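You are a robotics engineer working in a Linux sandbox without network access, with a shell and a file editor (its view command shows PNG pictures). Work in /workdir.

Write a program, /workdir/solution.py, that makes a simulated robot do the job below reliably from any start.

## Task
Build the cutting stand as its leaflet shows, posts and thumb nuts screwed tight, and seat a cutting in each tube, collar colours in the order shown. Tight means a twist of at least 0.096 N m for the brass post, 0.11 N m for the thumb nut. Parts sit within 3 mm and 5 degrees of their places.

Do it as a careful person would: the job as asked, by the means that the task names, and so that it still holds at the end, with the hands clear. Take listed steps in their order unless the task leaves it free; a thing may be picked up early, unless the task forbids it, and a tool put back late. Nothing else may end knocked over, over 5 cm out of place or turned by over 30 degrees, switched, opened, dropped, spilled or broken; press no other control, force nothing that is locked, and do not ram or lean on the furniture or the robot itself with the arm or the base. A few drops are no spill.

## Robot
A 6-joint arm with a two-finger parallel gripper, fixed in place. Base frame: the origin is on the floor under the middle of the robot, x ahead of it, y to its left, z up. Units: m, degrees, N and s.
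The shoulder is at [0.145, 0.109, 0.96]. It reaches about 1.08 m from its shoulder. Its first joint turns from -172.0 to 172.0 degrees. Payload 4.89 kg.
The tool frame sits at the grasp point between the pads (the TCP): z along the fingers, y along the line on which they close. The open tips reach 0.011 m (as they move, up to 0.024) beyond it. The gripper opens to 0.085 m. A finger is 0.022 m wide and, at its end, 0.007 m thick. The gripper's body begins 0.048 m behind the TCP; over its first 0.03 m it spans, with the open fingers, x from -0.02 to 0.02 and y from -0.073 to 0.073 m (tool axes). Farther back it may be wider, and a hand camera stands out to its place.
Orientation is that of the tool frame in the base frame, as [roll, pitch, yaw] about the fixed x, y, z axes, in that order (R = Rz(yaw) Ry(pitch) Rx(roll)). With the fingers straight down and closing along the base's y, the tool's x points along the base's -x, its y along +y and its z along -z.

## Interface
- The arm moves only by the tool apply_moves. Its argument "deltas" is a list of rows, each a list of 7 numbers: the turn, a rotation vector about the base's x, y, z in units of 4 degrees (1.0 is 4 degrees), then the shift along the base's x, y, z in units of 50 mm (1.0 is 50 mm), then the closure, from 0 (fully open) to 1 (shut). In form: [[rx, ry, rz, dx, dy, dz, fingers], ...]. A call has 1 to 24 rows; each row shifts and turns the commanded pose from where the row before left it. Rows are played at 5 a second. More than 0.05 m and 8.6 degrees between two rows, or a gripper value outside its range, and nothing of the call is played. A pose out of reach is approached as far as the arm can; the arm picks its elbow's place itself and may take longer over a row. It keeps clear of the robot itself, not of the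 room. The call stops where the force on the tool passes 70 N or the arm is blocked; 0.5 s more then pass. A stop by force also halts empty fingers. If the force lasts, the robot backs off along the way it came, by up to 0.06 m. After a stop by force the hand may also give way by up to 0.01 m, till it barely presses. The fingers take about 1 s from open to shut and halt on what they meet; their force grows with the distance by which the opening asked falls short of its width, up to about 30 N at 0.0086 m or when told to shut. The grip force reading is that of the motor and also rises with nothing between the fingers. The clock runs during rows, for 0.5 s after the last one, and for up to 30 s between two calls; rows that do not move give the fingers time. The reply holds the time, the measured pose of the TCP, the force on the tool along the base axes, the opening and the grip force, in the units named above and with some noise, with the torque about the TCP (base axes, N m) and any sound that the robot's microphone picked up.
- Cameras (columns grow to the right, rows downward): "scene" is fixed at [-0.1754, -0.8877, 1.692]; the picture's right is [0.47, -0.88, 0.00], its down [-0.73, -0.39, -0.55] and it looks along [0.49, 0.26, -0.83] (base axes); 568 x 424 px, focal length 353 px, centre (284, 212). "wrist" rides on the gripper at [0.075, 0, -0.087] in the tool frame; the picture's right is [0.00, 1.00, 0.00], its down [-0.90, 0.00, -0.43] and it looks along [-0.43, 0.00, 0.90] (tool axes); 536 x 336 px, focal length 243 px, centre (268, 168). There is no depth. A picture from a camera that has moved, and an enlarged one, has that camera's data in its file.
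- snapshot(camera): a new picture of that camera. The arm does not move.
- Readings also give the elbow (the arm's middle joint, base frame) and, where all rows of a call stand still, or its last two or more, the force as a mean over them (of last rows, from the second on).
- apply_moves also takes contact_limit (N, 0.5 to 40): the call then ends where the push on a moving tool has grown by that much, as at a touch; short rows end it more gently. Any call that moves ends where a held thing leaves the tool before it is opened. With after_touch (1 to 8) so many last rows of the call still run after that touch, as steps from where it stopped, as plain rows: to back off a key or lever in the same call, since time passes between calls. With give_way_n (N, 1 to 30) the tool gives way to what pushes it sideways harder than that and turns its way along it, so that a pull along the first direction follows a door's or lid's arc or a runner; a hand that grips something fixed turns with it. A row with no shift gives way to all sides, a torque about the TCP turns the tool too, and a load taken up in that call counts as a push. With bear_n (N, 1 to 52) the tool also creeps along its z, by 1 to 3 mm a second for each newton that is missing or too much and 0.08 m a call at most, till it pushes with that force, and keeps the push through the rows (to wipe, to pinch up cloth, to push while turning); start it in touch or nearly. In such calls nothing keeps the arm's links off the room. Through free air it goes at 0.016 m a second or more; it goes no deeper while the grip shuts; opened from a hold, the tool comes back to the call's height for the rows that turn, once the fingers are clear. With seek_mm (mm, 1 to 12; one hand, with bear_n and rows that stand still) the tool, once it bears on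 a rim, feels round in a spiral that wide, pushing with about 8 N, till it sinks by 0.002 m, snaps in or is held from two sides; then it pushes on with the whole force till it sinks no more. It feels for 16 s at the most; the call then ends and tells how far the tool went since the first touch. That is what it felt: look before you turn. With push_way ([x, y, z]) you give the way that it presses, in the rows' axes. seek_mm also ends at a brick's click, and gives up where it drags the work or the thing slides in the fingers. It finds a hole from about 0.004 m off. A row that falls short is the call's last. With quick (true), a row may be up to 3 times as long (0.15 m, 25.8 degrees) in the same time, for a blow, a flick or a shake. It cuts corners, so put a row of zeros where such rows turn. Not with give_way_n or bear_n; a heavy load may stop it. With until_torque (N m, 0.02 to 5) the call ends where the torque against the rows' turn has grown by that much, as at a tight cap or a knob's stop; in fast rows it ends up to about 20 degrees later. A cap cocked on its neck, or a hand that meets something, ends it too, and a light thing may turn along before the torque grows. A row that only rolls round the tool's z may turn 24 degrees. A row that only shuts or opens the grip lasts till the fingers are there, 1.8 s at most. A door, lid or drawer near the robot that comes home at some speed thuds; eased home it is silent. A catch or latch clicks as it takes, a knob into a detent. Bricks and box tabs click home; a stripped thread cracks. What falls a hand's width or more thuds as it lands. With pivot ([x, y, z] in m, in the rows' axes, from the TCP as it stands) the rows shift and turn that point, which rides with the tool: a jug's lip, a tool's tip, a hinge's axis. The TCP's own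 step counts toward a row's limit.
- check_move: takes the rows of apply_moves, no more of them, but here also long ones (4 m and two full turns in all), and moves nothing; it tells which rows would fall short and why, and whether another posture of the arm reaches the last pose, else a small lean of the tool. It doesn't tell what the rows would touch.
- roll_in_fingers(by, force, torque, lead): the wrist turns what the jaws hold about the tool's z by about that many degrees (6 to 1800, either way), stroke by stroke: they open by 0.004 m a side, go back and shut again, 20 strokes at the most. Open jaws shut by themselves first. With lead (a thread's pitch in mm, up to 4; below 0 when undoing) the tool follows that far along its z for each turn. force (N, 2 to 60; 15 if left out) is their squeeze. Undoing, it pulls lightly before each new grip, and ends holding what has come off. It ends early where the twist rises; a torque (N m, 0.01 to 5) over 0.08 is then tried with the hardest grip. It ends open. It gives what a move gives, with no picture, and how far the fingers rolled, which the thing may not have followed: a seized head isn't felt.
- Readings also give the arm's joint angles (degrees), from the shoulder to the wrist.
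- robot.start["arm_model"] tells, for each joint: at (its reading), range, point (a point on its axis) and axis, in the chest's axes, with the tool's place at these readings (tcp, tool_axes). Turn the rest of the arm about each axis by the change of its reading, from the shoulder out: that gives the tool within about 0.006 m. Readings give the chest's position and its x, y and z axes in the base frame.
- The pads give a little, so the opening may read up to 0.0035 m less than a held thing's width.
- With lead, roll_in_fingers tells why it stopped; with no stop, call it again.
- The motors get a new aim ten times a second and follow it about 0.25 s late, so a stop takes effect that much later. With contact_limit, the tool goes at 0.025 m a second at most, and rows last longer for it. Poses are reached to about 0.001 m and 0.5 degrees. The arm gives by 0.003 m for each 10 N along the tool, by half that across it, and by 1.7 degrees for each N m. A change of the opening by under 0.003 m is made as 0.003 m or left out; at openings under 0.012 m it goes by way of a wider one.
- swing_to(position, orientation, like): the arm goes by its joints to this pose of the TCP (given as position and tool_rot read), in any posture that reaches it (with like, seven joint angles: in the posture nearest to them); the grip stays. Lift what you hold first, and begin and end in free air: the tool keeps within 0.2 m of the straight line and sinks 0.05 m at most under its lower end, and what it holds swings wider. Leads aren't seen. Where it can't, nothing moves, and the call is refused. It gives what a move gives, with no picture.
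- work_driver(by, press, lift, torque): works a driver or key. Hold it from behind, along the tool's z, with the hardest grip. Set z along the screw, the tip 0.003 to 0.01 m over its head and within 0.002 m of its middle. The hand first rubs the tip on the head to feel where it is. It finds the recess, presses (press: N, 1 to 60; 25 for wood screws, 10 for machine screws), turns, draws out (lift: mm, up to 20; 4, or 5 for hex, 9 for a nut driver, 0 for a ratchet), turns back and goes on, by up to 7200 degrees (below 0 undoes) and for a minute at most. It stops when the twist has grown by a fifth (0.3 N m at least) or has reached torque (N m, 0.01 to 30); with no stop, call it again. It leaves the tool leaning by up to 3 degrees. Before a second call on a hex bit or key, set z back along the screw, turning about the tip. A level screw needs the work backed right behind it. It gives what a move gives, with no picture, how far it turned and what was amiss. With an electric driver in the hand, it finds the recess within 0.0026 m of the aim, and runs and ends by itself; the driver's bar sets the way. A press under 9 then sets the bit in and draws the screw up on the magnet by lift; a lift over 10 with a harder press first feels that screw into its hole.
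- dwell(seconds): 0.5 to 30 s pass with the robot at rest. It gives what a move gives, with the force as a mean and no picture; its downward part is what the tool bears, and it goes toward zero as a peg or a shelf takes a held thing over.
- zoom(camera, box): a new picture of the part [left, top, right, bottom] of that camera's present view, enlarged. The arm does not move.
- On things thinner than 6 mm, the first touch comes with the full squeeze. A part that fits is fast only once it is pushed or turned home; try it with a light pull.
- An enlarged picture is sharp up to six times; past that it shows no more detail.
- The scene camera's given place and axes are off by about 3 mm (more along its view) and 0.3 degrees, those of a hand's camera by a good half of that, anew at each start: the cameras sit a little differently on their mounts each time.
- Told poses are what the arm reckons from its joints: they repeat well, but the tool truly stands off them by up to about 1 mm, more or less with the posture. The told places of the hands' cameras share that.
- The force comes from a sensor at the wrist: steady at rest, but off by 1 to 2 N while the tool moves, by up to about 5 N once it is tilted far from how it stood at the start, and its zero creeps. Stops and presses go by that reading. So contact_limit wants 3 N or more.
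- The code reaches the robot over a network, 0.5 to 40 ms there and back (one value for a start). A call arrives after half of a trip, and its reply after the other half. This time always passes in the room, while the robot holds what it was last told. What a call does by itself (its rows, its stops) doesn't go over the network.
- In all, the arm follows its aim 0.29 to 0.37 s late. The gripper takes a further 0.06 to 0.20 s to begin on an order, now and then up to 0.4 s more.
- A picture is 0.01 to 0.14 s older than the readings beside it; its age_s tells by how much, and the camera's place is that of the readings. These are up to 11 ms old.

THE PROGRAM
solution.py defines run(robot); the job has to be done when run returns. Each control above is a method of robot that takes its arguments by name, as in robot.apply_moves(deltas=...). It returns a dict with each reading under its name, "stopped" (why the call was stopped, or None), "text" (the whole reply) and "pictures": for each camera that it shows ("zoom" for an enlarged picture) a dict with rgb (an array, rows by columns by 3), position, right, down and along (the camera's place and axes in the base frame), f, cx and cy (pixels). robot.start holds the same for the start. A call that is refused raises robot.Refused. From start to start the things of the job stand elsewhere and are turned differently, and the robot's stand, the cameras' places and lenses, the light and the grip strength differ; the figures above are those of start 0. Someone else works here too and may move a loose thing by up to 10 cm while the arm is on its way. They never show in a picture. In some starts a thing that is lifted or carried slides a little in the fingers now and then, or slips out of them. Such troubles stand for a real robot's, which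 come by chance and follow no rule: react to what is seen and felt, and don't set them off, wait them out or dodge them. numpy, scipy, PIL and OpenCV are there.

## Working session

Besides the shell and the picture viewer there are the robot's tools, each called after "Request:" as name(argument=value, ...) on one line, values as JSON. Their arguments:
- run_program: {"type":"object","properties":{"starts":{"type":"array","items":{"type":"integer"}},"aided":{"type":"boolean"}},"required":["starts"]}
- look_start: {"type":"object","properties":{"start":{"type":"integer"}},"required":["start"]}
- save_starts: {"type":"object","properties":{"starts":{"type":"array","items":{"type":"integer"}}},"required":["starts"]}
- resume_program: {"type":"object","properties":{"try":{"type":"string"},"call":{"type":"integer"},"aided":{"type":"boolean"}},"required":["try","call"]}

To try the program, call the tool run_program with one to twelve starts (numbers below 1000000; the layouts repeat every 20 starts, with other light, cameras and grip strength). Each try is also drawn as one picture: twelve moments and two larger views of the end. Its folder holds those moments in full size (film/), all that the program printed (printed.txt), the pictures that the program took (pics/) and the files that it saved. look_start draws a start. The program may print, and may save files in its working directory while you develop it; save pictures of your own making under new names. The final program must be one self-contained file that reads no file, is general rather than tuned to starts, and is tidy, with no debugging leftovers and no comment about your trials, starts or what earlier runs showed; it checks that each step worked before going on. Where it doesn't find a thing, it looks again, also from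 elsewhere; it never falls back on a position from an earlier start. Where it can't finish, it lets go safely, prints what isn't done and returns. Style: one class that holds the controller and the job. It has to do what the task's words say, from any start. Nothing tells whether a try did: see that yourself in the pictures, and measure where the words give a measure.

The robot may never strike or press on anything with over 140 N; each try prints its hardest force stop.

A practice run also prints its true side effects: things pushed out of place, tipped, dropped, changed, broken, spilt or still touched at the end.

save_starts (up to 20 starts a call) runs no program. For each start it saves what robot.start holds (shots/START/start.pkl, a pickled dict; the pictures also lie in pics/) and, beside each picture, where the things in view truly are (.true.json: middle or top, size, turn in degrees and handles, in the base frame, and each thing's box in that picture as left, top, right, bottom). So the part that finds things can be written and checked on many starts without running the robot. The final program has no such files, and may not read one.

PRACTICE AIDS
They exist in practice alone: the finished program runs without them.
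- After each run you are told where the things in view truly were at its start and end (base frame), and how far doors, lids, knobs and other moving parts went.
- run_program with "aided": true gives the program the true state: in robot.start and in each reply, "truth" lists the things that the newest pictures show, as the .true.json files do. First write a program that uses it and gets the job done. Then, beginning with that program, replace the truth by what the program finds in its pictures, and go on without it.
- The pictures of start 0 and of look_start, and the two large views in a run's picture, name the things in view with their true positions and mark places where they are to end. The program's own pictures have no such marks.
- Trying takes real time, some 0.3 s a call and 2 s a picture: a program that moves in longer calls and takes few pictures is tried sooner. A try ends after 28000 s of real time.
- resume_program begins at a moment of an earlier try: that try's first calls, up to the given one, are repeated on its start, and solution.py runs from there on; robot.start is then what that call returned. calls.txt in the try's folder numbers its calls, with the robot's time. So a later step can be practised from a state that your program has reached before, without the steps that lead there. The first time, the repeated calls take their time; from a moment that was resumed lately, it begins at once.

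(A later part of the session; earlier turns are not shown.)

```bash
cd /workdir && wc -l vis.py job.py && cat vis.py
```

```text
  562 vis.py
 1093 job.py
 1655 total
"""Build the cutting stand: posts, rail, thumb nuts, tubes, then the cuttings in the leaflet's order.

Things are found by fitting their outlines to pictures from the hand's camera. Each part is lowered by feel,
and is looked at in the fingers and in its place. Lengths are in m and angles in degrees unless said otherwise.
"""
from collections import Counter, namedtuple
from contextlib import suppress
from copy import copy
from dataclasses import dataclass
from functools import lru_cache
from itertools import chain, islice, permutations, product, takewhile

import cv2
import numpy as np
from scipy.ndimage import maximum_filter
from scipy.optimize import least_squares
from scipy.spatial import ConvexHull
from scipy.spatial.transform import Rotation

UP = np.array([0.0, 0.0, 1.0])
DOWN = np.diag([-1.0, 1.0, -1.0])   # the hand with its fingers straight down
TABLE = 0.75                        # height of the table's top
CLEAR = TABLE + 0.185               # height above all parts, loose or built in
TIP = 0.024                         # from the TCP to the ends of the nearly shut fingers
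PAD = 0.011                         # half a finger's width
STUDS = (-0.141, 0.141)             # along the base, from left to right
WELLS = (-0.1, -0.05, 0.0, 0.05, 0.1)
TIGHT = 0.135                       # N m that a post or nut has to resist
IN_PLACE = 0.0025                   # how far from its seat a part may be seen
SQUEEZE = 0.0185                    # the opening asked round a foam collar
STEEP = 143                         # a hand whose tilt is less than this leans steeply
COLLARS = ("yellow", "white", "red", "blue", "orange")
TINTS = {"yellow": (1, 0.85, 0.36), "white": (1, 0.97, 0.96), "red": (1, 0.43, 0.4), "blue": (0.52, 0.65, 1),
         "orange": (1, 0.58, 0.3), "brass": (1, 0.73, 0.27), "glass": (0.77, 0.98, 0.94)}


# Geometry

def unit(v):
    return v / (np.linalg.norm(v, axis=-1, keepdims=True) + 1e-12)


def spin(axis, degrees):
    return Rotation.from_euler(axis, degrees, degrees=True).as_matrix()


def bearing(v):
    return float(np.degrees(np.arctan2(v[1], v[0])))


def wrap(degrees):
    return (degrees + 180) % 360 - 180


class Pose(namedtuple("Pose", "p R")):
    """A place and an orientation."""

    def at(self, *point):
        return self.p + self.R @ np.array(point, float)

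    def times(self, other):
        return Pose(self.at(*other.p), self.R @ other.R)

    def inverse(self):
        return Pose(-self.R.T @ self.p, self.R.T)

    def nudged(self, change):
        """Shifted along and turned (rad) about its own axes."""
        return self.times(Pose(change[:3], Rotation.from_rotvec(change[3:]).as_matrix()))

    def turned(self, degrees):
        return Pose(self.p, self.R @ spin("z", degrees))

    def swung(self, point, degrees):
        """Turned about the upright line through the point."""
        turn = spin("z", degrees)
        return Pose(point + turn @ (self.p - point), turn @ self.R)

    def raised(self, height):
        return Pose(self.p + height * UP, self.R)

    def flipped(self, height):
        """Turned end for end about the point of its z at this height."""
        return Pose(self.at(0, 0, 2 * height), self.R @ spin("y", 180))

    @property
    def yaw(self):
        return bearing(self.R[:, 0])

    @property
    def tilt(self):
        return float(np.degrees(np.arccos(np.clip(self.R[2, 2], -1, 1))))


def floor_grid(centre, radius, step):
    offsets = np.arange(-round(radius / step), round(radius / step) + 1) * step
    x, y = np.meshgrid(offsets, offsets, indexing="ij")
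    return centre + np.dstack([x, y, 0 * x])


def attitudes(tilts, spacing):
    """Orientations whose z is tilted by these angles, all the way round."""
    return [spin("z", yaw) @ spin("y", tilt) for tilt in tilts
            for yaw in np.linspace(0, 360, 1 + int(359 * np.sin(np.radians(tilt)) / spacing), endpoint=False)]


def distances(points, columns):
    """How far each point is from the nearest of these columns, each a pose and a corner of its top."""
    gaps = [np.ones(len(points))]
    for pose, corner in columns:
        q = (points - pose.p) @ pose.R
        gaps.append((np.c_[np.abs(q[:, :2]), q[:, 2]] - corner).max(1))
    return np.min(gaps, 0)


def hidden(points, eye, box):
    """Which of the points lie behind the box, a pose with two opposite corners, as seen from eye."""
    pose, corners = box
    crossings = (np.array(corners) - pose.inverse().at(*eye))[:, None] / ((points - eye) @ pose.R + 1e-12)
    enter, leave = crossings.min(0).max(1), crossings.max(0).min(1)
    return (enter < leave) & (enter < 0.995) & (leave > 0)


# The things' outlines: each row of edges is a point and the direction of the edge there

Shape = namedtuple("Shape", "edges round")


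def arc(radius, z, start=-180, end=180, x=0.0, count=16):
    a = np.radians(start + (np.arange(count) + 0.5) * (end - start) / count)
    c, s, o = np.cos(a), np.sin(a), np.zeros(count)
    return np.c_[x + radius * c, radius * s, z + o, -s, c, o]


def stroke(a, b, count):
    a, b = np.array(a, float), np.array(b, float)
    along = (np.arange(count)[:, None] + 0.5) / count
    return np.c_[a + along * (b - a), np.tile(unit(b - a), (count, 1))]


def flanks(radius, low, high, count, x=0.0):
    return np.vstack([stroke((x, y, low), (x, y, high), count) for y in (-radius, radius)])


def drum(radius, half, count):
    return np.vstack([flanks(radius, 0.001 - half, half - 0.001, count), arc(radius, -half, -90, 90, count=8),
                      arc(radius, half)])


def round_shape(*pieces):
    return Shape(np.vstack(pieces), True)


def slab(length, width):
    x, y, corner = length / 2, width / 2, 0.008
    return Shape(np.vstack([arc(0.0143, 0, x=well) for well in WELLS]
                           + [stroke((corner - x, s * y, 0), (x - corner, s * y, 0), 24) for s in (-1, 1)]
                           + [stroke((s * x, corner - y, 0), (s * x, y - corner, 0), 8) for s in (-1, 1)]), False)


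BASE = slab(0.31, 0.075)
HOLE = Shape(arc(0.0143, 0), False)
LEAFLET = Shape(np.vstack([stroke((-0.205, y, 0), (0.205, y, 0), 20) for y in (0, 0.297)]
                          + [stroke((x, 0.005, 0), (x, 0.292, 0), 20) for x in (-0.21, 0.21)]), False)
NUT_NECK = round_shape(arc(0.008, 0), arc(0.0038, 0, count=10))
TUBE_ENDS = round_shape(arc(0.0125, 0, count=24), arc(0.0115, -0.099), arc(0.0105, -0.105, count=8))
TUBE_FOOT = round_shape(arc(0.0122, 0.0005, -60, 60, count=10), arc(0.0135, 0.006, 45, 95, count=4),
                        arc(0.0135, 0.006, -95, -45, count=4))


@dataclass(eq=False)
class Kind:
    """What the job knows of a kind of part. Heights count from the part's origin."""

    name: str
    width: float            # between the fingers
    half: tuple             # of its length and breadth
    low: float              # height of its foot
    middle: float           # height of the middle of its body
    high: float             # height of its top
    tips: float             # height of the fingertips in a grip
    slide: float            # how far it can slide down in that grip and still be held
    rest: float             # its origin over the base's top, as it waits in its holder
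    lift: float             # how far up it is free of that holder
    seat: float             # its origin over the base's top, when built in
    entry: float            # how far it goes into its seat
    thread: float           # how much of that is screwed
    sure: float             # the least rating of its outline in a close look
    shape: Shape            # its outline when upright
    fallen: Shape = None    # its outline, about its middle, when it lies
    skin: Shape = None      # points that have its colour

    @property
    def bounds(self):
        return (-self.half[0], -self.half[1], self.low), (*self.half, self.high)

    @property
    def corners(self):
        return np.array(list(product(*zip(*self.bounds))))

    def centred(self, turn):
        """The outline, about its middle, that it shows in this orientation."""
        return self.fallen if turn[2, 2] < 0.85 else round_shape(self.shape.edges - (0, 0, self.middle, 0, 0, 0))


POST = Kind(
    "post", width=0.018, half=(0.009, 0.009), low=0.0, middle=0.035, high=0.091, tips=0.04, slide=0.05,
    rest=0.002, lift=0.03, seat=0.0, entry=0.012, thread=0.004, sure=0.6,
    shape=round_shape(flanks(0.009, 0.004, 0.066, 14), arc(0.009, 0, -70, 70, count=8),
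                      arc(0.009, 0.07, -140, 140, count=12), flanks(0.003, 0.076, 0.089, 4)),
    fallen=round_shape(drum(0.009, 0.035, 14), flanks(0.003, 0.038, 0.055, 6)),
    skin=round_shape(flanks(0.005, 0.01, 0.06, 6, x=0.0075), arc(0.0065, 0.07, -120, 120, count=12)))
RAIL = Kind(
    "rail", width=0.044, half=(0.155, 0.022), low=-0.012, middle=0.0, high=0.0, tips=-0.017, slide=0.016,
    rest=0.022, lift=0.03, seat=0.082, entry=0.021, thread=0.0, sure=0.6, shape=slab(0.31, 0.044))
NUT = Kind(
    "thumb nut", width=0.026, half=(0.013, 0.013), low=0.0, middle=0.0105, high=0.016, tips=0.004, slide=0.011,
    rest=0.002, lift=0.03, seat=0.082, entry=0.009, thread=0.006, sure=0.5,
    shape=round_shape(arc(0.012, 0.016, count=24), arc(0.0127, 0.0058, -70, 70, count=10)),
    fallen=round_shape(drum(0.0126, 0.0051, 4), arc(0.008, -0.0105, -90, 90, count=8), flanks(0.008, -0.01, -0.007, 2)),
    skin=round_shape(arc(0.008, 0.016), arc(0.01, 0.005, count=10), arc(0.013, 0.01, -60, 60, count=10)))
TUBE = Kind(
    "tube", width=0.027, half=(0.0135, 0.0135), low=0.0, middle=0.0525, high=0.105, tips=0.092, slide=0.012,
    rest=0.002, lift=0.115, seat=-0.008, entry=0.09, thread=0.0, sure=0.57,
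    shape=round_shape(flanks(0.0135, 0.035, 0.1, 12), arc(0.0135, 0.105, count=24)),
    fallen=round_shape(flanks(0.0127, -0.046, 0.046, 14), arc(0.0115, -0.052, -90, 90, count=8), arc(0.0115, 0.052)),
    skin=round_shape(flanks(0.007, 0.01, 0.095, 8, x=0.0115)))
CUTTING = Kind(
    "cutting", width=0.03, half=(0.015, 0.03), low=-0.066, middle=0.006, high=0.055, tips=0.002, slide=0.008,
    rest=0.077, lift=0.13, seat=0.097, entry=0.066, thread=0.0, sure=0.4,
    shape=round_shape(flanks(0.015, 0.001, 0.011, 3), arc(0.015, 0, -85, 85, count=14), arc(0.0148, 0.012, count=24)),
    fallen=round_shape(drum(0.015, 0.006, 3), flanks(0.0105, -0.014, -0.008, 2), arc(0.0105, -0.0145, -90, 90, count=6),
                       flanks(0.002, -0.06, -0.02, 7)),
    skin=round_shape(arc(0.015, 0.0065, -70, 70), arc(0.012, 0.013, -90, 90)))
SQUEEZED_COLLAR = round_shape(CUTTING.shape.edges * (1, 0.75, 1, 1, 0.75, 1))


def outline(shape, places, turn, eye):
    """Edge points and their directions for a shape at one or many places, as seen from eye.

    A round shape turns its x toward the eye; seen from below, its far side is mirrored in z.
    """
    places = np.asarray(places)[..., None, :]
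    if not shape.round:
        points = places + shape.edges[:, :3] @ turn.T
        return points, np.broadcast_to(shape.edges[:, 3:] @ turn.T, points.shape)
    axis = turn[:, 2]
    side = unit(np.cross(axis, eye - places))
    front = np.cross(side, axis)
    e = shape.edges[..., None]
    mirror = np.where((e[:, 0] < 0) & (e[:, 2] > 0) & ((eye - places) @ axis[:, None] < 0), -1, 1)
    return (places + e[:, 0] * front + e[:, 1] * side + mirror * e[:, 2] * axis,
            e[:, 3] * front + e[:, 4] * side + e[:, 5] * axis)


def lowest(shape, places, turn):
    """The height of a round shape's lowest point, for one or many places."""
    heights = shape.edges[:, 2] * turn[2, 2] - np.hypot(*shape.edges[:, :2].T) * np.hypot(*turn[:2, 2])
    return places[..., 2] + heights.min()


# Pictures

def camera_pose(picture):
    u, _, vt = np.linalg.svd([picture["right"], picture["down"], picture["along"]])
    return Pose(np.array(picture["position"], float), (u @ vt).T)


class View:
    """A picture with its camera, which has the pose mount in the frame of its carrier.

    depth tells for each pixel how far below the camera a point can be seen there.
    """

    def __init__(self, picture, carrier, mount, opening=None):
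        self.rgb = picture["rgb"]
        self.tone = np.sqrt(self.rgb.astype(np.float32) + 4)
        self.light = cv2.GaussianBlur((self.rgb.astype(np.float32) / 255) ** 2.2 + 0.002, (0, 0), 0.8)
        self.f, self.centre = picture["f"], np.array([picture["cx"], picture["cy"]]) - 0.5
        self.carrier = carrier
        self.remount(mount)
        self.depth = np.zeros(self.rgb.shape[:2], np.float32)
        self.depth[3:-3, 3:-3] = 9
        if opening is not None:
            self.hide_fingers(opening)

    def remount(self, mount):
        self.mount = mount
        self.eye, self.axes = self.carrier.times(mount)

    def hide_fingers(self, opening):
        y, z = opening / 2 - 0.0005, np.interp(opening, [0.03, 0.045, 0.06, 0.085], [0.026, 0.024, 0.021, 0.013])
        solids = [[(0.012, y, z), (0.012, y + 0.014, z), (0.016, y, -0.048), (0.016, y + 0.03, z - 0.036)],
                  [(0.02, y, z - 0.044), (0.016, y + 0.032, z - 0.032), (0.02, y, -0.07), (0.02, 0.085, -0.062)],
                  [(0.022, 0, -0.055), (0.022, 0.04, -0.055), (0.035, 0, -0.07)]]
        for solid, side in product(solids, (-1, 1)):
            self.hide([self.carrier.at(s * a, side * b, c) for a, b, c in solid for s in (-1, 1)], 0)

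    def hide(self, corners, depth):
        pixels = np.clip(self.project(np.array(corners)), -2e4, 2e4).astype(np.int32)
        self.depth = np.minimum(self.depth, cv2.fillConvexPoly(self.depth.copy(), cv2.convexHull(pixels), depth))

    def project(self, points):
        q = (points - self.eye) @ self.axes
        return self.centre + self.f * q[..., :2] / np.maximum(q[..., 2:], 1e-3)

    def normals(self, points, tangents, pixels):
        return unit(self.project(points + 1e-4 * tangents) - pixels)[..., ::-1] * [1, -1]

    def aim(self):
        """The point of the table that the camera looks at."""
        return self.eye + self.axes[:, 2] * (TABLE - self.eye[2]) / self.axes[2, 2]

    def sample(self, image, pixels):
        grid = np.clip(pixels, -9, 9999).astype(np.float32).reshape(-1, pixels.shape[-2], 2)
        values = cv2.remap(image, grid, None, cv2.INTER_LINEAR)
        return values.reshape(pixels.shape[:-1] + image.shape[2:])

    def shows(self, points, pixels):
        return self.sample(self.depth, pixels) > np.abs(self.eye[2] - points[..., 2])

    def scale(self, point):
        """Pixels to the metre at this point."""
        return self.f / np.linalg.norm(point - self.eye)

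    @lru_cache(16)
    def grain(self, blur):
        """The direction of the picture's edges at twice its angle, of length 1 for a clear edge."""
        tone = cv2.GaussianBlur(self.tone, (0, 0), blur)
        gy, gx = np.gradient(tone, axis=(0, 1))
        xx, yy, xy = (gx * gx).sum(2), (gy * gy).sum(2), (gx * gy).sum(2)
        return np.dstack([xx - yy, 2 * xy]) / (xx + yy + (0.2 / blur) ** 2)[..., None]

    def edges_near(self, points, tangents, reach):
        """The strongest edge across each outline point: its pixel, normal and weight."""
        pixels = self.project(points)
        normals = self.normals(points, tangents, pixels)
        span = max(2.0, reach * self.scale(points.mean(0)))
        steps = np.arange(-np.ceil(span) - 1, np.ceil(span) + 1.1, 0.5)
        line = pixels[:, None] + steps[:, None] * normals[:, None]
        sideways = normals[:, None, ::-1] * [1, -1]
        profile = np.mean([self.sample(self.light, line + k * sideways) for k in (-1.5, 0, 1.5)], 0)
        profile = 3.6 * profile / (profile.mean(1, keepdims=True) + 0.002) ** 0.77
        rise, steps = np.linalg.norm(profile[:, 2:] - profile[:, :-2], axis=2), steps[1:-1]
        peaks = np.zeros_like(rise, bool)
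        peaks[:, 1:-1] = (rise[:, 1:-1] >= rise[:, 2:]) & (rise[:, 1:-1] > rise[:, :-2])
        best = np.clip(np.argmax(rise * peaks * np.exp(-0.5 * (steps / span) ** 2), 1), 1, len(steps) - 2)
        a, b, c = (rise[np.arange(len(points)), best + k] for k in (-1, 0, 1))
        offset = steps[best] + 0.25 * np.clip((a - c) / np.minimum(a - 2 * b + c, -1e-6), -2, 2)
        found = pixels + offset[:, None] * normals
        usable = self.shows(points, pixels) & self.shows(points, found) & (b > 0.12) & (b >= np.maximum(a, c))
        return found, normals, usable * np.minimum(b / 0.5, 1)


def colours(views, points):
    """The linear colours that the views show at these points."""
    pixels = [view.project(points)[None] for view in views]
    return np.vstack([view.sample(view.light, q)[view.shows(points, q)] for view, q in zip(views, pixels)])


def tint(colour, white):
    """A colour without its brightness and without the cast of the light."""
    colour = (colour / white) ** (1 / 2.2)
    return colour / (colour.max(-1, keepdims=True) + 1e-9)


def patchiness(views, white, wanted, grid):
    """How well the views agree on a patch of the wanted tint at each of the grid's places."""
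    patches = [np.zeros(grid.shape[:-1], np.float32)] * 2
    for view in views:
        match = np.exp(-np.sum((tint(view.light, white) - wanted) ** 2, 2) / 0.12 ** 2)
        match = (match * np.minimum((view.light / white).max(2) / 0.5, 1) ** 2).astype(np.float32)
        scale = view.scale(view.aim())
        patch = cv2.GaussianBlur(match, (0, 0), 0.004 * scale) - 0.7 * cv2.GaussianBlur(match, (0, 0), 0.02 * scale)
        pixels = view.project(grid)
        patches.append(view.sample(patch, pixels) * view.shows(grid, pixels))
    third, second, first = np.sort(patches, 0)[-3:]
    return (np.sqrt(np.maximum(first * second, 0)) + 0.5 * third).ravel()


# Finding outlines in pictures; what is found comes as pairs of a rating and a pose

def likeness(views, shape, places, turn, blur):
    """How well the shape's outline lies on edges in the views (at most 1), for each of the places."""
    total, seen = np.zeros(len(places)), np.zeros(len(places))
    for view in views:
        middle = places + turn @ shape.edges[:, :3].mean(0)
        height, width = view.depth.shape
        inside = np.flatnonzero((np.abs(view.project(middle) / [width, height] - 0.5) < 0.7).all(1))
        if not len(inside):
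            continue
        grain = view.grain(max(0.7, round(blur * view.scale(middle[inside].mean(0)), 1)))
        for batch in np.array_split(inside, 1 + len(inside) // 4000):
            points, tangents = outline(shape, places[batch], turn, view.eye)
            pixels = view.project(points)
            n, g, shown = view.normals(points, tangents, pixels), view.sample(grain, pixels), view.shows(points, pixels)
            match = g[..., 0] * (n[..., 0] ** 2 - n[..., 1] ** 2) + g[..., 1] * 2 * n[..., 0] * n[..., 1]
            total[batch] += (match * shown).mean(1)
            seen[batch] += shown.mean(1)
    return total / np.maximum(seen, 0.4 * np.clip(len(views), 1, 3))


def rating(views, shape, pose):
    return float(likeness(views, shape, pose.p[None], pose.R, 0.0005)[0])


def best_first(found):
    return sorted(found, key=lambda item: -item[0])


def ranked(views, shape, poses):
    return best_first((rating(views, shape, pose), pose) for pose in poses)


def summits(scores, spacing, count):
    tops = np.argwhere((scores == maximum_filter(scores, 2 * spacing + 1)) & (scores > 0))
    return [tuple(i) for i in sorted(tops, key=lambda i: -scores[tuple(i)])[:count]]


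def fit(views, shape, pose, slack, reaches=(0.003, 0.0015, 0.0008, 0.0005), mount=(0,) * 6):
    """Move the pose till the outline lies on edges, which are sought within each of the reaches in turn.

    slack is the expected error along and about the pose's axes (m, rad). mount is the same for the
    camera's seat, and the views are left corrected by what is found for it.
    """
    slack = np.r_[slack, mount]
    free, seat = np.flatnonzero(slack), views[0].mount

    def moved(x):
        change = np.zeros(12)
        change[free] = x * slack[free]
        for view in views if any(mount) else ():
            view.remount(seat.nudged(change[6:]))
        return pose.nudged(change[:6])

    def misfit(x, edges):
        trial = moved(x)
        return np.concatenate([((view.project(outline(shape, *trial, view.eye)[0]) - pixels) * normals).sum(1) * weights
                               for view, (pixels, normals, weights) in zip(views, edges)] + [0.5 * x])

    best = np.zeros(len(free))
    for reach in reaches:
        now = moved(best)
        found = [view.edges_near(*outline(shape, *now, view.eye), reach) for view in views]
        best = least_squares(misfit, best, args=(found,), loss="cauchy", f_scale=max(0.5, 600 * reach), max_nfev=12).x
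    return moved(best)


def find_slabs(views, shape, centre, radius, count=3, step=0.003):
    """The likeliest level poses of a slab with five holes."""
    grid = floor_grid(centre, radius, step)
    holes = likeness(views, HOLE, grid.reshape(-1, 3), np.eye(3), step / 2).reshape(grid.shape[:2])
    yaws = np.arange(0, 180, 1.5)
    rows = np.array([sum(cv2.warpAffine(holes, np.c_[np.eye(2), well / step * spin("z", yaw)[1::-1, 0]], holes.shape)
                         for well in WELLS) for yaw in yaws])
    poses = [fit(views, shape, Pose(grid[i], spin("z", yaws[rows[:, i[0], i[1]].argmax()])),
                 (0.01, 0.01, 0.003, 0, 0, 0.05), (0.005, 0.003, 0.0015))
             for i in summits(rows.max(0), 8, count + 2)]
    return ranked(views, shape, poses)[:count]


def find_upright(views, shape, centre, radius, count, step=0.002):
    """The likeliest places of an upright round part."""
    grid = floor_grid(centre, radius, step)
    scores = likeness(views, shape, grid.reshape(-1, 3), np.eye(3), step / 2).reshape(grid.shape[:2])
    poses = [fit(views, shape, Pose(grid[i], np.eye(3)), (0.003, 0.003, 0, 0, 0, 0), (step, step / 2, 0.0006))
             for i in summits(scores, int(0.012 / step), count + 2)]
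    return ranked(views, shape, poses)[:count]


def find_turned(views, shape, centre, radius, step, turns, slack, count):
    """The likeliest poses of a shape that may have any of these orientations."""
    grid = floor_grid(centre, radius, step)
    scores = np.array([likeness(views, shape, grid.reshape(-1, 3), turn, step / 2).reshape(grid.shape[:2])
                       for turn in turns])
    poses = [fit(views, shape, Pose(grid[i, j], turns[k]), slack, (step, step / 2, step / 4, step / 8))
             for k, i, j in summits(scores, 2, count)]
    return ranked(views, shape, poses)


def find_tumbled(views, kind, places, count):
    """The likeliest poses of a round part at any tilt with its middle at these places, one to a spot.

    The spots are chosen in turn by the outline and by the order of the places.
    """
    turns = attitudes((0, 20, 45, 73, 90, 107, 121, 140, 179), 15)
    shapes, axes = [kind.centred(turn) for turn in turns], np.array(turns)[:, :, 2]
    scores = np.zeros((len(turns), len(places)))
    for k, turn in enumerate(turns):
        possible = lowest(shapes[k], places, turn) > TABLE - 0.005
        odds = 0.85 if 0.1 < abs(turn[2, 2]) < 0.99 else 1
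        scores[k, possible] = odds * likeness(views, shapes[k], places[possible], turn, 0.002)
    found = []
    while len(found) < count and scores.max(initial=0) > 0.1:
        chosen = (scores.max(0) > 0.1 if len(found) % 2 else scores.max(0)).argmax()
        spot = np.linalg.norm(places - places[chosen], axis=1) < 0.022
        near, fits, tried = scores * spot, [], []
        while near.max() > 0.5 * scores[:, spot].max():
            k, i = np.unravel_index(near.argmax(), near.shape)
            tilted_alike = np.abs(axes[:, 2] - axes[k, 2]) < 0.01
            near[tilted_alike & ((axes @ axes[k] > 0.85) | tilted_alike[tried].any())] = 0
            tried.append(k)
            pose = fit(views, shapes[k], Pose(places[i], turns[k]), (0.003, 0.003, 0.003, 0.1, 0.1, 0),
                       (0.005, 0.003, 0.0015, 0.0008, 0.0005))
            fits.append((rating(views, shapes[k], pose) * (lowest(shapes[k], *pose) > TABLE - 0.005),
                         Pose(pose.at(0, 0, -kind.middle), pose.R)))
        found.append(best_first(fits)[0])
        scores[:, spot] = 0
    return best_first(found)


def find_slid(view, shape, pose, slide, tilt):
    """The likeliest pose of a held shape that may have slid this far down its z and tilted this far about its y."""
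    slides, guesses = np.arange(-0.003, slide, 0.0007), []
    for angle in range(-tilt, tilt + 1, 3):
        turn = pose.R @ spin("y", angle)
        places = pose.p - slides[:, None] * turn[:, 2]
        guesses.append(Pose(places[likeness([view], shape, places, turn, 0.0005).argmax()], turn))
    slack = (0.0003, 0.0005, 0.002, 0, 0.03 if tilt else 0, 0)
    fits = [fit([view], shape, guess, slack) for _, guess in ranked([view], shape, guesses)[:3]]
    return ranked([view], shape, fits)[0]


def mouth_rating(views, tube):
    """How well the views show the tube's open rim at its top and its thick bottom at its foot."""
    mouth = Pose(tube.at(0, 0, TUBE.high), tube.R)
    mouth = fit(views, TUBE_ENDS, mouth, (0.0007, 0.0007, 0.0007, 0.01, 0.01, 0), (0.001, 0.0005))
    return rating(views, TUBE_ENDS, mouth)


def upended(views, nut):
    """The pose of the nut as standing on its cap if the views show its neck on top, else None."""
    for _, neck in find_upright(views, NUT_NECK, nut.at(0, 0, NUT.middle) + NUT.middle * UP, 0.006, 1, 0.001):
        neck = fit(views, NUT_NECK, neck, (0.002, 0.002, 0.002, 0, 0, 0), (0.002, 0.001, 0.0005))
        if rating(views, NUT_NECK, neck) > 0.42:
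            return neck.flipped(0)
    return None


def paleness(views, leaflet):
    """The share of the leaflet's outline at which the views are much paler inside than outside."""
    middle = LEAFLET.edges[:, :3].mean(0)
    rims = np.array([leaflet.p + (middle + k * (LEAFLET.edges[:, :3] - middle)) @ leaflet.R.T for k in (0.97, 1.04)])
    paler = []
    for view in views:
        pixels = view.project(rims)
        inside, outside = view.sample(view.light, pixels).sum(2)
        paler += list((inside > 1.5 * outside)[view.shows(rims, pixels).all(0)])
    return np.sum(paler) / max(len(paler), 40)


def find_leaflet(views, base):
    """The likeliest pose of a leaflet that leans near the base: x along its foot, y up the sheet."""
    turns = [spin("z", bearing(base.p) - 90 + yaw) @ spin("x", 60) for yaw in range(-60, 61, 4)]
    slack = (0.01, 0.003, 0.01, 0.02, 0.05, 0.03)
    found = find_turned(views, LEAFLET, np.r_[base.p[:2], TABLE + 0.004], 0.42, 0.012, turns, slack, 8)
    by_one_panel = [Pose(pose.at(x, 0, 0), pose.R) for _, pose in found[:2] for x in (-0.11, -0.1, 0.1, 0.11)]
    found += ranked(views, LEAFLET, [fit(views, LEAFLET, pose, slack, (0.012, 0.006, 0.003, 0.0015))
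                                     for pose in by_one_panel])
    return best_first([((score + paleness(views, pose)) / 2, pose) for score, pose in found] + [(0.0, None)])[0]
```

```bash
cd /workdir && sed -n 1,520p job.py
```

```text
# The robot

Step = namedtuple("Step", "kind x colour")
Posture = namedtuple("Posture", "reach swing roll joints")
HAND = np.array([*product([0], (-0.04, 0.04), [0.02]), *product([0], (-0.075, 0.075), [-0.05]),
                 *product((0.06, 0.1), (-0.03, 0.03), (-0.07, -0.11)),
                 *product((-0.045, 0.045), (-0.045, 0.045), (-0.09, -0.18))])


class Unfinished(Exception):
    """A step could not be done."""


class Slipped(Exception):
    """The held part has moved in the fingers or left them."""


def tool(heading, lean=0.0):
    """The hand with its camera looking along heading and its fingers leaning that way from straight down."""
    return spin("z", heading) @ spin("y", -lean) @ DOWN


def closure(width):
    return float(np.clip(1 - width / 0.085, 0, 1))


@lru_cache
def hand_points(opening):
    """Points all over the outside of the hand and its camera."""
    y = opening / 2
    heights, xs, ys = np.transpose([(-0.19, 0.045, 0.045), (-0.09, 0.04, 0.045), (-0.075, 0.02, 0.066),
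                                    (-0.045, 0.02, 0.066), (-0.012, 0.014, y + 0.028), (0, PAD, y + 0.011),
                                    (TIP, PAD, y + 0.007)])
    return np.array([(u * np.interp(z, heights, xs), v * np.interp(z, heights, ys), z)
                     for z in np.arange(TIP, -0.19, -0.008) for u in (-1, 0, 1)
                     for v in ((-1, 1) if z > -0.048 else (-1, -0.5, 0, 0.5, 1))]
                    + list(product((0.06, 0.075, 0.09), (-0.03, 0, 0.03), (-0.078, -0.11))))


def title(step):
    return f"{step.colour or ''} {step.kind.name} at {1000 * step.x:+.0f} mm".strip()


class StandBuilder:
    """Drives the arm and builds the cutting stand."""

    def __init__(self, robot):
        self.robot = robot
        self.reply = dict(robot.start)      # the newest readings
        self.fingers = 0.0                  # the closure that is asked for
        self.lens = robot.start["pictures"]["wrist"]
        self.mount = self.hand.inverse().times(camera_pose(self.lens))
        self.root = robot.start["chest position"] + np.array(robot.start["arm_model"]["point"][0])
        self.middle = None                  # of the work area
        self.base = self.leaflet = None     # their poses
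        self.white = None                   # the colour that white things have in this light
        self.row = None                     # the bearing of the row of waiting cuttings
        self.held = None                    # the kind of the held part and its pose in the hand
        self.source = None                  # the pose in which that part was taken
        self.steps, self.built = [], []
        self.homes, self.waiting = [], []   # kinds and poses of the parts as laid out, and of those still there
        self.first_views, self.survey_views, self.stock = [], [], {}
        self.surveys = self.misses = 0

    # The arm

    def call(self, control, **arguments):
        """Use one of the robot's controls and keep its readings; tells why it stopped, if it did."""
        self.reply.update(getattr(self.robot, control)(**arguments))
        if self.held and control == "apply_moves" and "left the tool" in (self.reply["stopped"] or ""):
            raise Slipped
        return self.reply["stopped"]

    @property
    def hand(self):
        return Pose(np.array(self.reply["position"]), spin("xyz", self.reply["tool_rot"]))

    def azimuth(self, point):
        return bearing(point - self.root)

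    def posture(self, hand):
        """The reach (m) and the swing toward the robot's body left at this pose, the wrist's roll and its joints."""
        wrist = hand.at(0, 0, -0.242) - self.root
        swing = bearing(wrist) - np.degrees(np.arcsin(0.134 / max(np.hypot(*wrist[:2]), 0.2)))
        across = spin("z", swing)[:, 1]
        link = unit(np.cross(hand.R[:, 2], across))
        roll = np.degrees(np.arctan2(hand.R[:, 2] @ np.cross(hand.R[:, 0], link), -link @ hand.R[:, 0]))
        arm = wrist - 0.1 * link - 0.134 * across
        stretch = np.linalg.norm(arm)
        shoulder = np.degrees(np.arccos(arm[2] / stretch) - np.arccos(min((stretch + 0.027 / stretch) / 0.85, 1)))
        return Posture(0.811 - stretch, swing + np.interp(shoulder, [22, 42, 50], [104, 113, 120]), roll,
                       self.root + np.array([wrist, wrist - 0.1 * link, arm + 0.067 * across, arm]))

    def load(self):
        """The corners of the hand and of what it holds, in the hand's frame."""
        if self.held is None:
            return HAND
        kind, inside = self.held
        return np.vstack([HAND, [inside.at(*corner) for corner in kind.corners]])

    def room(self, hand):
        """How far the hand and its load are from coming too near the leaflet."""
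        if self.leaflet is None:
            return 1.0
        q = (hand.p + self.load() @ hand.R.T - self.leaflet.p) @ self.leaflet.R
        gap = np.c_[np.abs(q[:, 0]) - 0.21, q[:, 1] - 0.3, q[:, 2]]
        return float(np.linalg.norm(np.maximum(gap, 0), axis=1).min() + min(gap.max(1).min(), 0)) - 0.012

    def feasible(self, hand, slack=0.0):
        reach, swing, roll, _ = self.posture(hand)
        return min(reach, self.room(hand)) > -slack and swing > 0 and abs(roll) < 168

    def clearance(self, hand, opening=None):
        """How far hand and wrist are from coming too near the known things; with an opening, the fingers too."""
        points = hand_points(opening or 0.03)
        points = points if opening else points[points[:, 2] < -0.03]
        margins = np.r_[np.interp(points[:, 2], [-0.05, TIP], [0.007, 0.0005]), [0.065] * 4]
        columns = [(self.base, (0.155, 0.0375, 0)), (Pose(TABLE * UP, np.eye(3)), (9, 9, 0)),
                   (Pose(self.leaflet.at(0, 0.15, 0), self.leaflet.R), (0.21, 0.15, 0))]
        columns += [(pose, kind.bounds[1]) for kind, pose in self.parts()]
        columns += [(pose, (0.031, 0.026, 0.025 * (kind is TUBE))) for kind, pose in self.homes
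                    if kind in (TUBE, CUTTING)]
        points = np.vstack([hand.p + points @ hand.R.T, self.posture(hand).joints])
        return (distances(points, columns) - margins).min()

    def play(self, poses, rest=0, stride=0.042, **options):
        """Send the hand through these poses in straight pieces; tells why it stopped, if it did."""
        rows, before = [], self.hand
        for pose in poses:
            turn = Rotation.from_matrix(pose.R @ before.R.T).as_rotvec(degrees=True)
            shift = pose.p - before.p
            count = int(max(np.linalg.norm(shift) / stride, np.linalg.norm(turn) / 8.2)) + 1
            rows += [[*(turn / count / 4), *(shift / count / 0.05), self.fingers]] * count
            before = pose
        rows = np.array(rows + [[0] * 6 + [self.fingers]] * rest, float).tolist()
        for first in range(0, len(rows), 24):
            if self.call("apply_moves", deltas=rows[first:first + 24], **options):
                break
        return self.reply["stopped"]

    def shift(self, vector, **options):
        return self.play([Pose(self.hand.p + vector, self.hand.R)], **options)

    def feel(self, height, limit=5, stride=0.005):
        """Go straight up or down to this height, or till the hand meets something; tells whether it did."""
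        return bool(self.shift((height - self.hand.p[2]) * UP, stride=stride, contact_limit=limit))

    def settle(self, goal):
        """Go to the goal and work off what the joints' friction leaves of the way."""
        self.play([goal])
        for _ in range(3):
            hand = self.hand
            turn = Rotation.from_matrix(goal.R @ hand.R.T)
            if np.linalg.norm((goal.p - hand.p)[:2]) < 0.0006 and np.degrees(turn.magnitude()) < 0.4:
                break
            self.play([Pose(hand.p + 0.7 * (goal.p - hand.p), (turn ** 0.7).as_matrix() @ hand.R)])

    def cruise(self, turn):
        """The height at which the hand and its load pass over everything but the leaflet."""
        return CLEAR - min((self.load() @ turn.T)[:, 2].min(), -TIP)

    def eased(self, hand):
        """The pose, drawn in as far as the reach, the robot's body and the leaflet demand."""
        for _ in range(80):
            reach, swing, *_ = self.posture(hand)
            if swing < -0.5:
                hand = hand.swung(self.root, 0.5)
            elif min(reach, self.room(hand)) < -0.002:
                hand = Pose(hand.p + 0.004 * unit((self.root - hand.p) * [1, 1, 0]), hand.R)
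            else:
                break
        return hand

    def travel(self, goal, rest=0):
        """Go up, across and down to the goal, clear of the leaflet; tells whether the hand got there."""
        ends = []
        for pose in (self.hand, goal):
            angles = Rotation.from_matrix(pose.R @ DOWN).as_euler("ZYX", degrees=True)
            middle = self.azimuth(pose.p) - 10 - self.posture(pose).roll
            angles[0] = middle + wrap(angles[0] - middle)
            ends.append(np.r_[pose.p, angles])
        high = [np.r_[end[:2], max(end[2], self.cruise(spin("ZYX", end[3:]) @ DOWN)), end[3:]] for end in ends]
        path = []
        for a, b in zip([ends[0]] + high, high + [ends[1]]):
            count = int(np.ceil(max(np.linalg.norm((b - a)[:3]) / 0.04, np.linalg.norm((b - a)[3:]) / 8)))
            path += [self.eased(Pose(q[:3], spin("ZYX", q[3:]) @ DOWN)) for q in np.linspace(a, b, count + 1)[1:]]
        if self.play(path[:-1] + [goal], rest):
            raise Unfinished(f"the arm was stopped on its way: {self.reply['stopped']}")
        return np.linalg.norm(self.hand.p - goal.p) < 0.006

    def grip(self, width):
        """Ask for this opening; tells the opening that the fingers come to."""
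        self.fingers = closure(width)
        for _ in range(3):
            if not self.play([], 1):
                break
        return self.reply["grip_width"]

    # The eyes

    def picture(self, point, half):
        """A picture by the hand's camera, enlarged to show half (m) above and below the point."""
        x, y, z = self.hand.times(self.mount).inverse().at(*point)
        size, scale = np.array(self.lens["rgb"].shape[1::-1], float), self.lens["f"] / max(z, 0.01)
        extent = size / 2 * np.clip(2 * half * scale / size[1], 1 / 6, 1)
        middle = np.clip([self.lens["cx"] + scale * x, self.lens["cy"] + scale * y], extent, size - extent)
        self.call("zoom", camera="wrist", box=[*(middle - extent).tolist(), *(middle + extent).tolist()])
        return View(self.reply["pictures"]["zoom"], self.hand, self.mount, self.reply["grip_width"])

    def close_up(self, kind, pose):
        return self.picture(pose.at(0, 0, kind.high / 2), 0.17 if kind is RAIL else 0.052)

    def viewpoint(self, point, heading, distance, slant):
        """A pose from which the camera sees the point along heading, at least this slanted; or None."""
        for extra in range(0, 41, 4):
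            turn = tool(heading, max(slant + extra - 16, 0))
            sight = tool(heading, slant + extra)[:, 2]
            hand = Pose(point - distance * sight - turn @ self.mount.p, turn)
            hand = Pose(hand.p + sight * min(0, (self.cruise(turn) - hand.p[2]) / sight[2]), turn)
            if self.feasible(hand) and self.room(hand) > 0.02:
                return hand
        return None

    def look(self, point, headings, distance, slant, half, count=1):
        """Pictures of the point along the first few of these headings that the arm can take."""
        views = []
        for heading in headings:
            hand = self.viewpoint(point, heading, distance, slant)
            if hand is not None and len(views) < count and self.travel(hand, 2):
                views.append(self.picture(point, half))
        return views

    def look_round(self, point, distance, half):
        headings = self.azimuth(point) + np.array([90, 0, -90, 180, 45, -45])
        return self.look(point, headings, distance, 20, half, 4)

    def survey(self):
        """Look over the whole work area, each time from other places."""
        skew = (15, -20, 35)[self.surveys % 3]
        self.surveys += 1
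        self.survey_views, self.stock = [], {}
        for radius, way in ((0.56, 1), (0.78, -1)):
            for offset in (-27 * way, 0, 27 * way):
                azimuth = self.azimuth(self.middle) + offset
                point = self.root * [1, 1, 0] + spin("z", azimuth)[:, 0] * radius + (TABLE + 0.04) * UP
                self.survey_views += self.look(point, (azimuth + way * skew, azimuth), 0.42, 18, 1)

    def has_colour(self, views, kind, pose, colour):
        """Whether a part in this pose has the colour of its kind, or a collar the named one."""
        if kind is RAIL or kind is TUBE and pose.tilt < 45:
            return True
        seen = np.vstack([colours([view], outline(kind.skin, *pose, view.eye)[0]) for view in views])
        tints = tint(seen, self.white)
        shares = {name: np.sum(np.linalg.norm(tints - value, axis=1) < 0.19) / max(len(tints), 1)
                  for name, value in TINTS.items()}
        if kind is CUTTING:
            return shares[colour] > 0.2 and colour == max(COLLARS, key=shares.get)
        return shares["glass" if kind is TUBE else "brass"] > 0.25

    def search(self, views, kind, centre, radius, colour=None, step=0.002):
        """The upright parts of this kind that the views show around the centre, the clearest first."""
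        if kind is RAIL:
            found = find_slabs(views, kind.shape, centre, radius)
        else:
            found = find_upright(views, kind.shape, centre, radius, 3 + int(25 * radius), step)
        return [(score, pose) for score, pose in found if score > 0.4 and self.has_colour(views, kind, pose, colour)]

    # The base and the leaflet

    def find_base(self):
        """Find the leaflet and the base."""
        scene = self.robot.start["pictures"]["scene"]
        self.middle = View(scene, camera_pose(scene), Pose(np.zeros(3), np.eye(3))).aim()
        for _ in range(4):
            self.survey()
            for _, guess in find_slabs(self.survey_views, BASE, self.middle + 0.021 * UP, 0.55, 2):
                score, leaflet = find_leaflet(self.survey_views, guess)
                self.note("leaflet", score, leaflet)
                if score > 0.7:
                    self.leaflet = leaflet
                    if self.measure_base(guess):
                        return
                    break
        raise Unfinished("the base and its leaflet were not found")

    def measure_base(self, guess):
        """Take the base's pose, and how the hand's camera truly sits, from all sides; tells whether they agree."""
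        azimuth = self.azimuth(guess.p)
        views = self.look(guess.p, azimuth + np.array([140, 70]), 0.3, 8, 0.17, 2)
        views += self.look(guess.p, [azimuth], 0.3, 45, 0.17)
        views += self.look(guess.p, azimuth - np.array([70, 140]), 0.3, 8, 0.17, 2)
        views += self.look(guess.p, [azimuth], 0.45, 15, 0.17)
        found = find_slabs(views, BASE, guess.p, 0.2)
        if not found:
            return False
        pose = found[0][1]
        self.fingers = closure(0.05)
        for heading in (None, pose.yaw, pose.yaw + 180):
            if heading is not None:
                hand = Pose(pose.raised(0.06).p, tool(heading))
                if not self.feasible(hand):
                    continue
                self.travel(hand, 2)
                views.append(self.picture(pose.p, 1))
            pose = fit(views, BASE, pose, (0.005, 0.005, 0.005, 0, 0, 0.02), (0.006, 0.004, 0.002, 0.001, 0.0006),
                       (0.002, 0.002, 0.002, 0.004, 0.004, 0.004))
            self.note("base", min(rating([view], BASE, pose) for view in views), pose, views[0].mount.p * 1000)
            if min(rating([view], BASE, pose) for view in views) < 0.5:
                return False
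        self.base, self.mount = pose, views[0].mount
        for view in self.survey_views:
            view.remount(self.mount)
        spots = [pose.at(x, y, 0) for x in np.linspace(-0.12, 0.12, 13) for y in (-0.026, 0.026)]
        self.white = np.median(colours(views, np.array(spots)), 0)
        return True

    def find_front(self):
        """Turn the base's frame so that its nameplate is on the side of negative y."""
        sides = sorted((self.base, self.base.turned(180)), key=lambda pose: -pose.R[:, 1] @ (pose.p - self.root))
        for distance, base in product((0.3, 0.36), sides):
            patches = [np.array([base.at(s * x, -0.038, z) for x in xs for s in (-1, 1)
                                 for z in (-0.008, -0.011, -0.014)])
                       for xs in (np.linspace(0.002, 0.03, 8), np.linspace(0.048, 0.07, 8))]
            for view in self.look(base.at(0, -0.0375, -0.011), base.yaw + np.array([90, 65, 115]), distance, 35, 0.06):
                plate, beside = (colours([view], patch) for patch in patches)
                if min(len(plate), len(beside)) < 10:
                    continue
                blue = tint(np.median(plate, 0), np.median(beside, 0))[2]
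                self.note("plate", blue)
                if blue < 0.75 or blue > 0.92:
                    self.base = base if blue < 0.75 else base.turned(180)
                    return
        raise Unfinished("the nameplate was not made out")

    def read_order(self):
        """The collar colours, from left to right as the leaflet's last two drawings show them."""
        drawings = ((-0.0776, 0.0752), (0.0229, 0.081))
        spots = np.array([[(x + 0.0137 * k + dx, y - 0.00194 * k + dy, 0) for x, y in drawings
                           for dx in (-0.0025, 0.0025) for dy in (-0.001, 0.001)] for k in range(5)])
        wanted = np.array([TINTS[name] for name in COLLARS])
        for skew, slant in ((0, 48), (-15, 40), (15, 40)):
            headings = self.leaflet.yaw + 90 + skew + np.array([0, -25, 25])
            for view in self.look(self.leaflet.at(0, 0.08, 0), headings, 0.38, slant, 0.075):
                costs = dict.fromkeys(permutations(range(5)), np.inf)
                for dx, dy in product(np.arange(-0.005, 0.0051, 0.001), np.arange(-0.007, 0.0071, 0.001)):
                    pixels = view.project(self.leaflet.p + (spots + (dx, dy, 0)) @ self.leaflet.R.T)
                    tints = tint(view.sample(view.light, pixels), self.white)
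                    misses = np.linalg.norm(tints[:, :, None] - wanted, axis=3).mean(1)
                    for order in costs:
                        costs[order] = min(costs[order], misses[range(5), order].mean())
                best, second = sorted(costs, key=costs.get)[:2]
                self.note("order", [COLLARS[i] for i in best], costs[best], costs[second])
                if costs[best] < 0.15 and costs[second] > costs[best] + 0.025:
                    return [COLLARS[i] for i in best]
        raise Unfinished("the order of the collars could not be read from the leaflet")

    # The stand

    def seat(self, step):
        return Pose(self.base.at(step.x, 0, step.kind.seat), self.base.R)

    def parts(self):
        """The kinds and poses of the parts that are built in or still wait in their holders."""
        return self.waiting + [(step.kind, self.seat(step)) for step in self.built]

    def on_stand(self, point):
        return bool(np.all(np.abs(self.base.inverse().at(*point)[:2]) < (0.16, 0.04)))

    def across(self):
        """The headings from which the stand is seen best, the robot's own side first."""
        azimuth = self.azimuth(self.base.p)
        return [*sorted(self.base.yaw + np.array([90, -90]), key=lambda heading: abs(wrap(heading - azimuth))), azimuth]

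    def stand_shape(self, base, view):
        """The edges of the stand as built so far that the view would show, in the base's frame."""
        tops = {POST: arc(0.009, 0.07), RAIL: RAIL.shape.edges, NUT: arc(0.012, 0.016)}
        edges, boxes = [BASE.edges], []
        for kind, x, _ in self.built:
            if kind in tops:
                edges.append(tops[kind] + (x, 0, kind.seat, 0, 0, 0))
            low, high = kind.bounds
            low, high = (*low[:2], max(low[2], -0.012)), (*high[:2], 0.068 if kind is POST else high[2])
            boxes.append((Pose(base.at(x, 0, kind.seat), base.R), (low, high)))
        if self.held:
            boxes.append((view.carrier.times(self.held[1]), self.held[0].bounds))
        edges = np.vstack(edges)
        points = base.p + edges[:, :3] @ base.R.T
        shown = view.shows(points, view.project(points))
        for box in boxes:
            shown &= ~hidden(points, view.eye, box)
        return Shape(edges[shown], False)

    def fit_stand(self, view, guess):
        """The pose of the stand near the guess that suits the view best, with its rating."""
        shape = self.stand_shape(guess, view)
        if len(shape.edges) < 26:
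            return 0.0, guess
        pose = fit([view], shape, guess, (0.003, 0.003, 0, 0, 0, 0.02))
        return rating([view], shape, pose), pose

    def measure_stand(self):
        """Take the stand's pose anew from a close look at each of its ends."""
        ends = []
        for x in STUDS:
            for view in self.look(self.base.at(0.8 * x, 0, 0.04), self.across(), 0.24, 14, 0.09):
                score, pose = self.fit_stand(view, self.base)
                if score > 0.6:
                    ends.append(pose.at(x, 0, 0))
        if len(ends) == 2:
            self.base = Pose(np.mean(ends, 0), spin("z", bearing(ends[1] - ends[0])))
        self.note("measured", len(ends), self.base)

    def check_stand(self):
        """Look at the stand from its side, follow it if it has been moved, and return the view."""
        for attempt, aside in enumerate((0, 0, 0.11, -0.11, 0.11, -0.11)):
            for view in self.look(self.base.at(aside, 0, 0.04), np.roll(self.across(), -(attempt // 4)),
                                  0.34 if attempt else 0.28, 14, 1 if attempt else 0.12):
                guesses = [self.base]
                if attempt:
                    turns = [self.base.turned(yaw).R for yaw in range(-36, 37, 3)]
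                    found = find_turned([view], self.stand_shape(self.base, view), self.base.p, 0.13, 0.004, turns,
                                        (0.005, 0.005, 0, 0, 0, 0.03), 4)
                    guesses += [pose for _, pose in found]
                score, pose = best_first(self.fit_stand(view, guess) for guess in guesses)[0]
                self.note("stand", score, pose)
                if score > 0.6:
                    if max(np.linalg.norm(pose.at(x, 0, 0) - self.base.at(x, 0, 0)) for x in STUDS) > 0.0025:
                        self.base = pose
                        self.measure_stand()
                    return view
        raise Unfinished("the stand is no longer to be seen")

    def comfort(self, base):
        """The least margin of reach or of room that the upright hand has in screwing on this base."""
        hands = [Pose(base.at(x, 0, z), tool(heading))
                 for x, z, heading in product(STUDS, (0.064, 0.135), range(0, 360, 30))]
        return min(min(self.posture(hand).reach, self.room(hand)) for hand in hands)

    def free_table(self, points):
        """Whether the survey shows bare table, or the base itself, at all these points."""
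        for point in points:
            if not self.on_stand(point):
                seen = colours(self.survey_views, point[None]) / self.white
                if not len(seen) or np.median(seen.max(1)) > 0.4:
                    return False
        return True

    def bring_base_within_reach(self):
        """Slide the base by the least that lets the hand work upright over all of it."""
        if self.comfort(self.base) > 0:
            return
        rim = BASE.edges[80::3, :3] * (1.03, 1.15, 1) - 0.021 * UP
        options = []
        for distance, way, turn in product(np.arange(0, 0.046, 0.015), range(-60, 61, 20), range(-24, 25, 4)):
            pose = Pose(self.base.p - distance * spin("z", self.azimuth(self.base.p) + way)[:, 0],
                        spin("z", turn) @ self.base.R)
            options.append((10 * min(self.comfort(pose) - 0.004, 0) - distance - abs(turn) / 600, pose))
        goal = next((pose for _, pose in best_first(options) if self.free_table(pose.p + rim @ pose.R.T)), self.base)
        self.note("slide", self.comfort(self.base), self.comfort(goal), self.base, goal)
        self.check_stand()
        for x, lean, heading in product((0, -0.04, 0.04), (0, 15), (0, 180)):
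            hold = Pose(np.array([x, 0, 0.002]), tool(heading, lean))
            start = self.base.times(hold)
            if all(self.feasible(hand) for hand in (start, start.raised(0.03), goal.times(hold))):
                self.fingers = 0.0
                self.travel(start.raised(0.03))
                self.settle(start.raised(0.025))
                if not self.feel(start.p[2]) and self.grip(0) > 0.07:
                    self.play([goal.times(hold)])
                    moved = self.hand.times(hold.inverse())
                    self.base = Pose(np.r_[moved.p[:2], goal.p[2]], spin("z", moved.yaw))
                self.grip(0.085)
                self.shift(0.03 * UP)
                break
        self.check_stand()

    # The waiting parts

    def amid_things(self, points, margin=0.1):
        """Whether the points lie between the stand, the leaflet's foot and where the parts wait, or near by."""
        corners = [self.base.at(x, 0, 0) for x in STUDS] + [self.leaflet.p] + [pose.p for _, pose in self.homes]
        faces = ConvexHull(np.array(corners)[:, :2]).equations
        return (points[..., :2] @ faces[:, :2].T + faces[:, 2]).max(-1) < margin

    def candidates(self, kind, colour):
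        """Where the last survey shows such parts, the nearest first."""
        key = kind.name, colour
        if key not in self.stock:
            centre = np.r_[self.middle[:2], self.base.p[2] + kind.rest]
            found = [pose for _, pose in self.search(self.survey_views, kind, centre, 0.55, colour, 0.003)
                     if not self.on_stand(pose.p)]
            if kind is TUBE:
                found.sort(key=lambda pose: not self.amid_things(pose.p))
            self.note("stock", key, [pose.p for pose in found])
            wanted = 1 if colour else sum(step.kind is kind and step not in self.built for step in self.steps)
            nearest = sorted(found[:wanted], key=lambda pose: np.linalg.norm(pose.p - self.root))
            self.stock[key] = nearest + found[wanted:wanted + 2]
        return self.stock[key]

    def find_row(self):
        """The bearing of the row of cuttings, away from the robot; their leaves stand across it."""
        for _ in range(3):
            places = np.array([pose.p for colour in COLLARS for pose in self.candidates(CUTTING, colour)[:1]])
            for a, b in permutations(places, 2):
                way = unit(b - a)
                inline = places[np.abs(np.cross(places - a, way)[:, 2]) < 0.006]
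                if way @ (a - self.root) > 0 and len(inline) > 3:
                    line = np.linalg.svd(inline - inline.mean(0))[2][0]
                    return bearing(line * np.sign(line @ way))
            self.survey()
        raise Unfinished("the row of cuttings was not found")

    def take_stock(self):
        """Note where all the parts wait."""
        self.row = self.find_row()
        for (kind, colour), count in Counter((step.kind, step.colour) for step in self.steps[::-1]).items():
            yaw = 0 if kind is RAIL else self.row
            self.homes += [(kind, pose.turned(yaw)) for pose in self.candidates(kind, colour)[:count]]
        self.waiting, self.first_views = list(self.homes), self.survey_views
```

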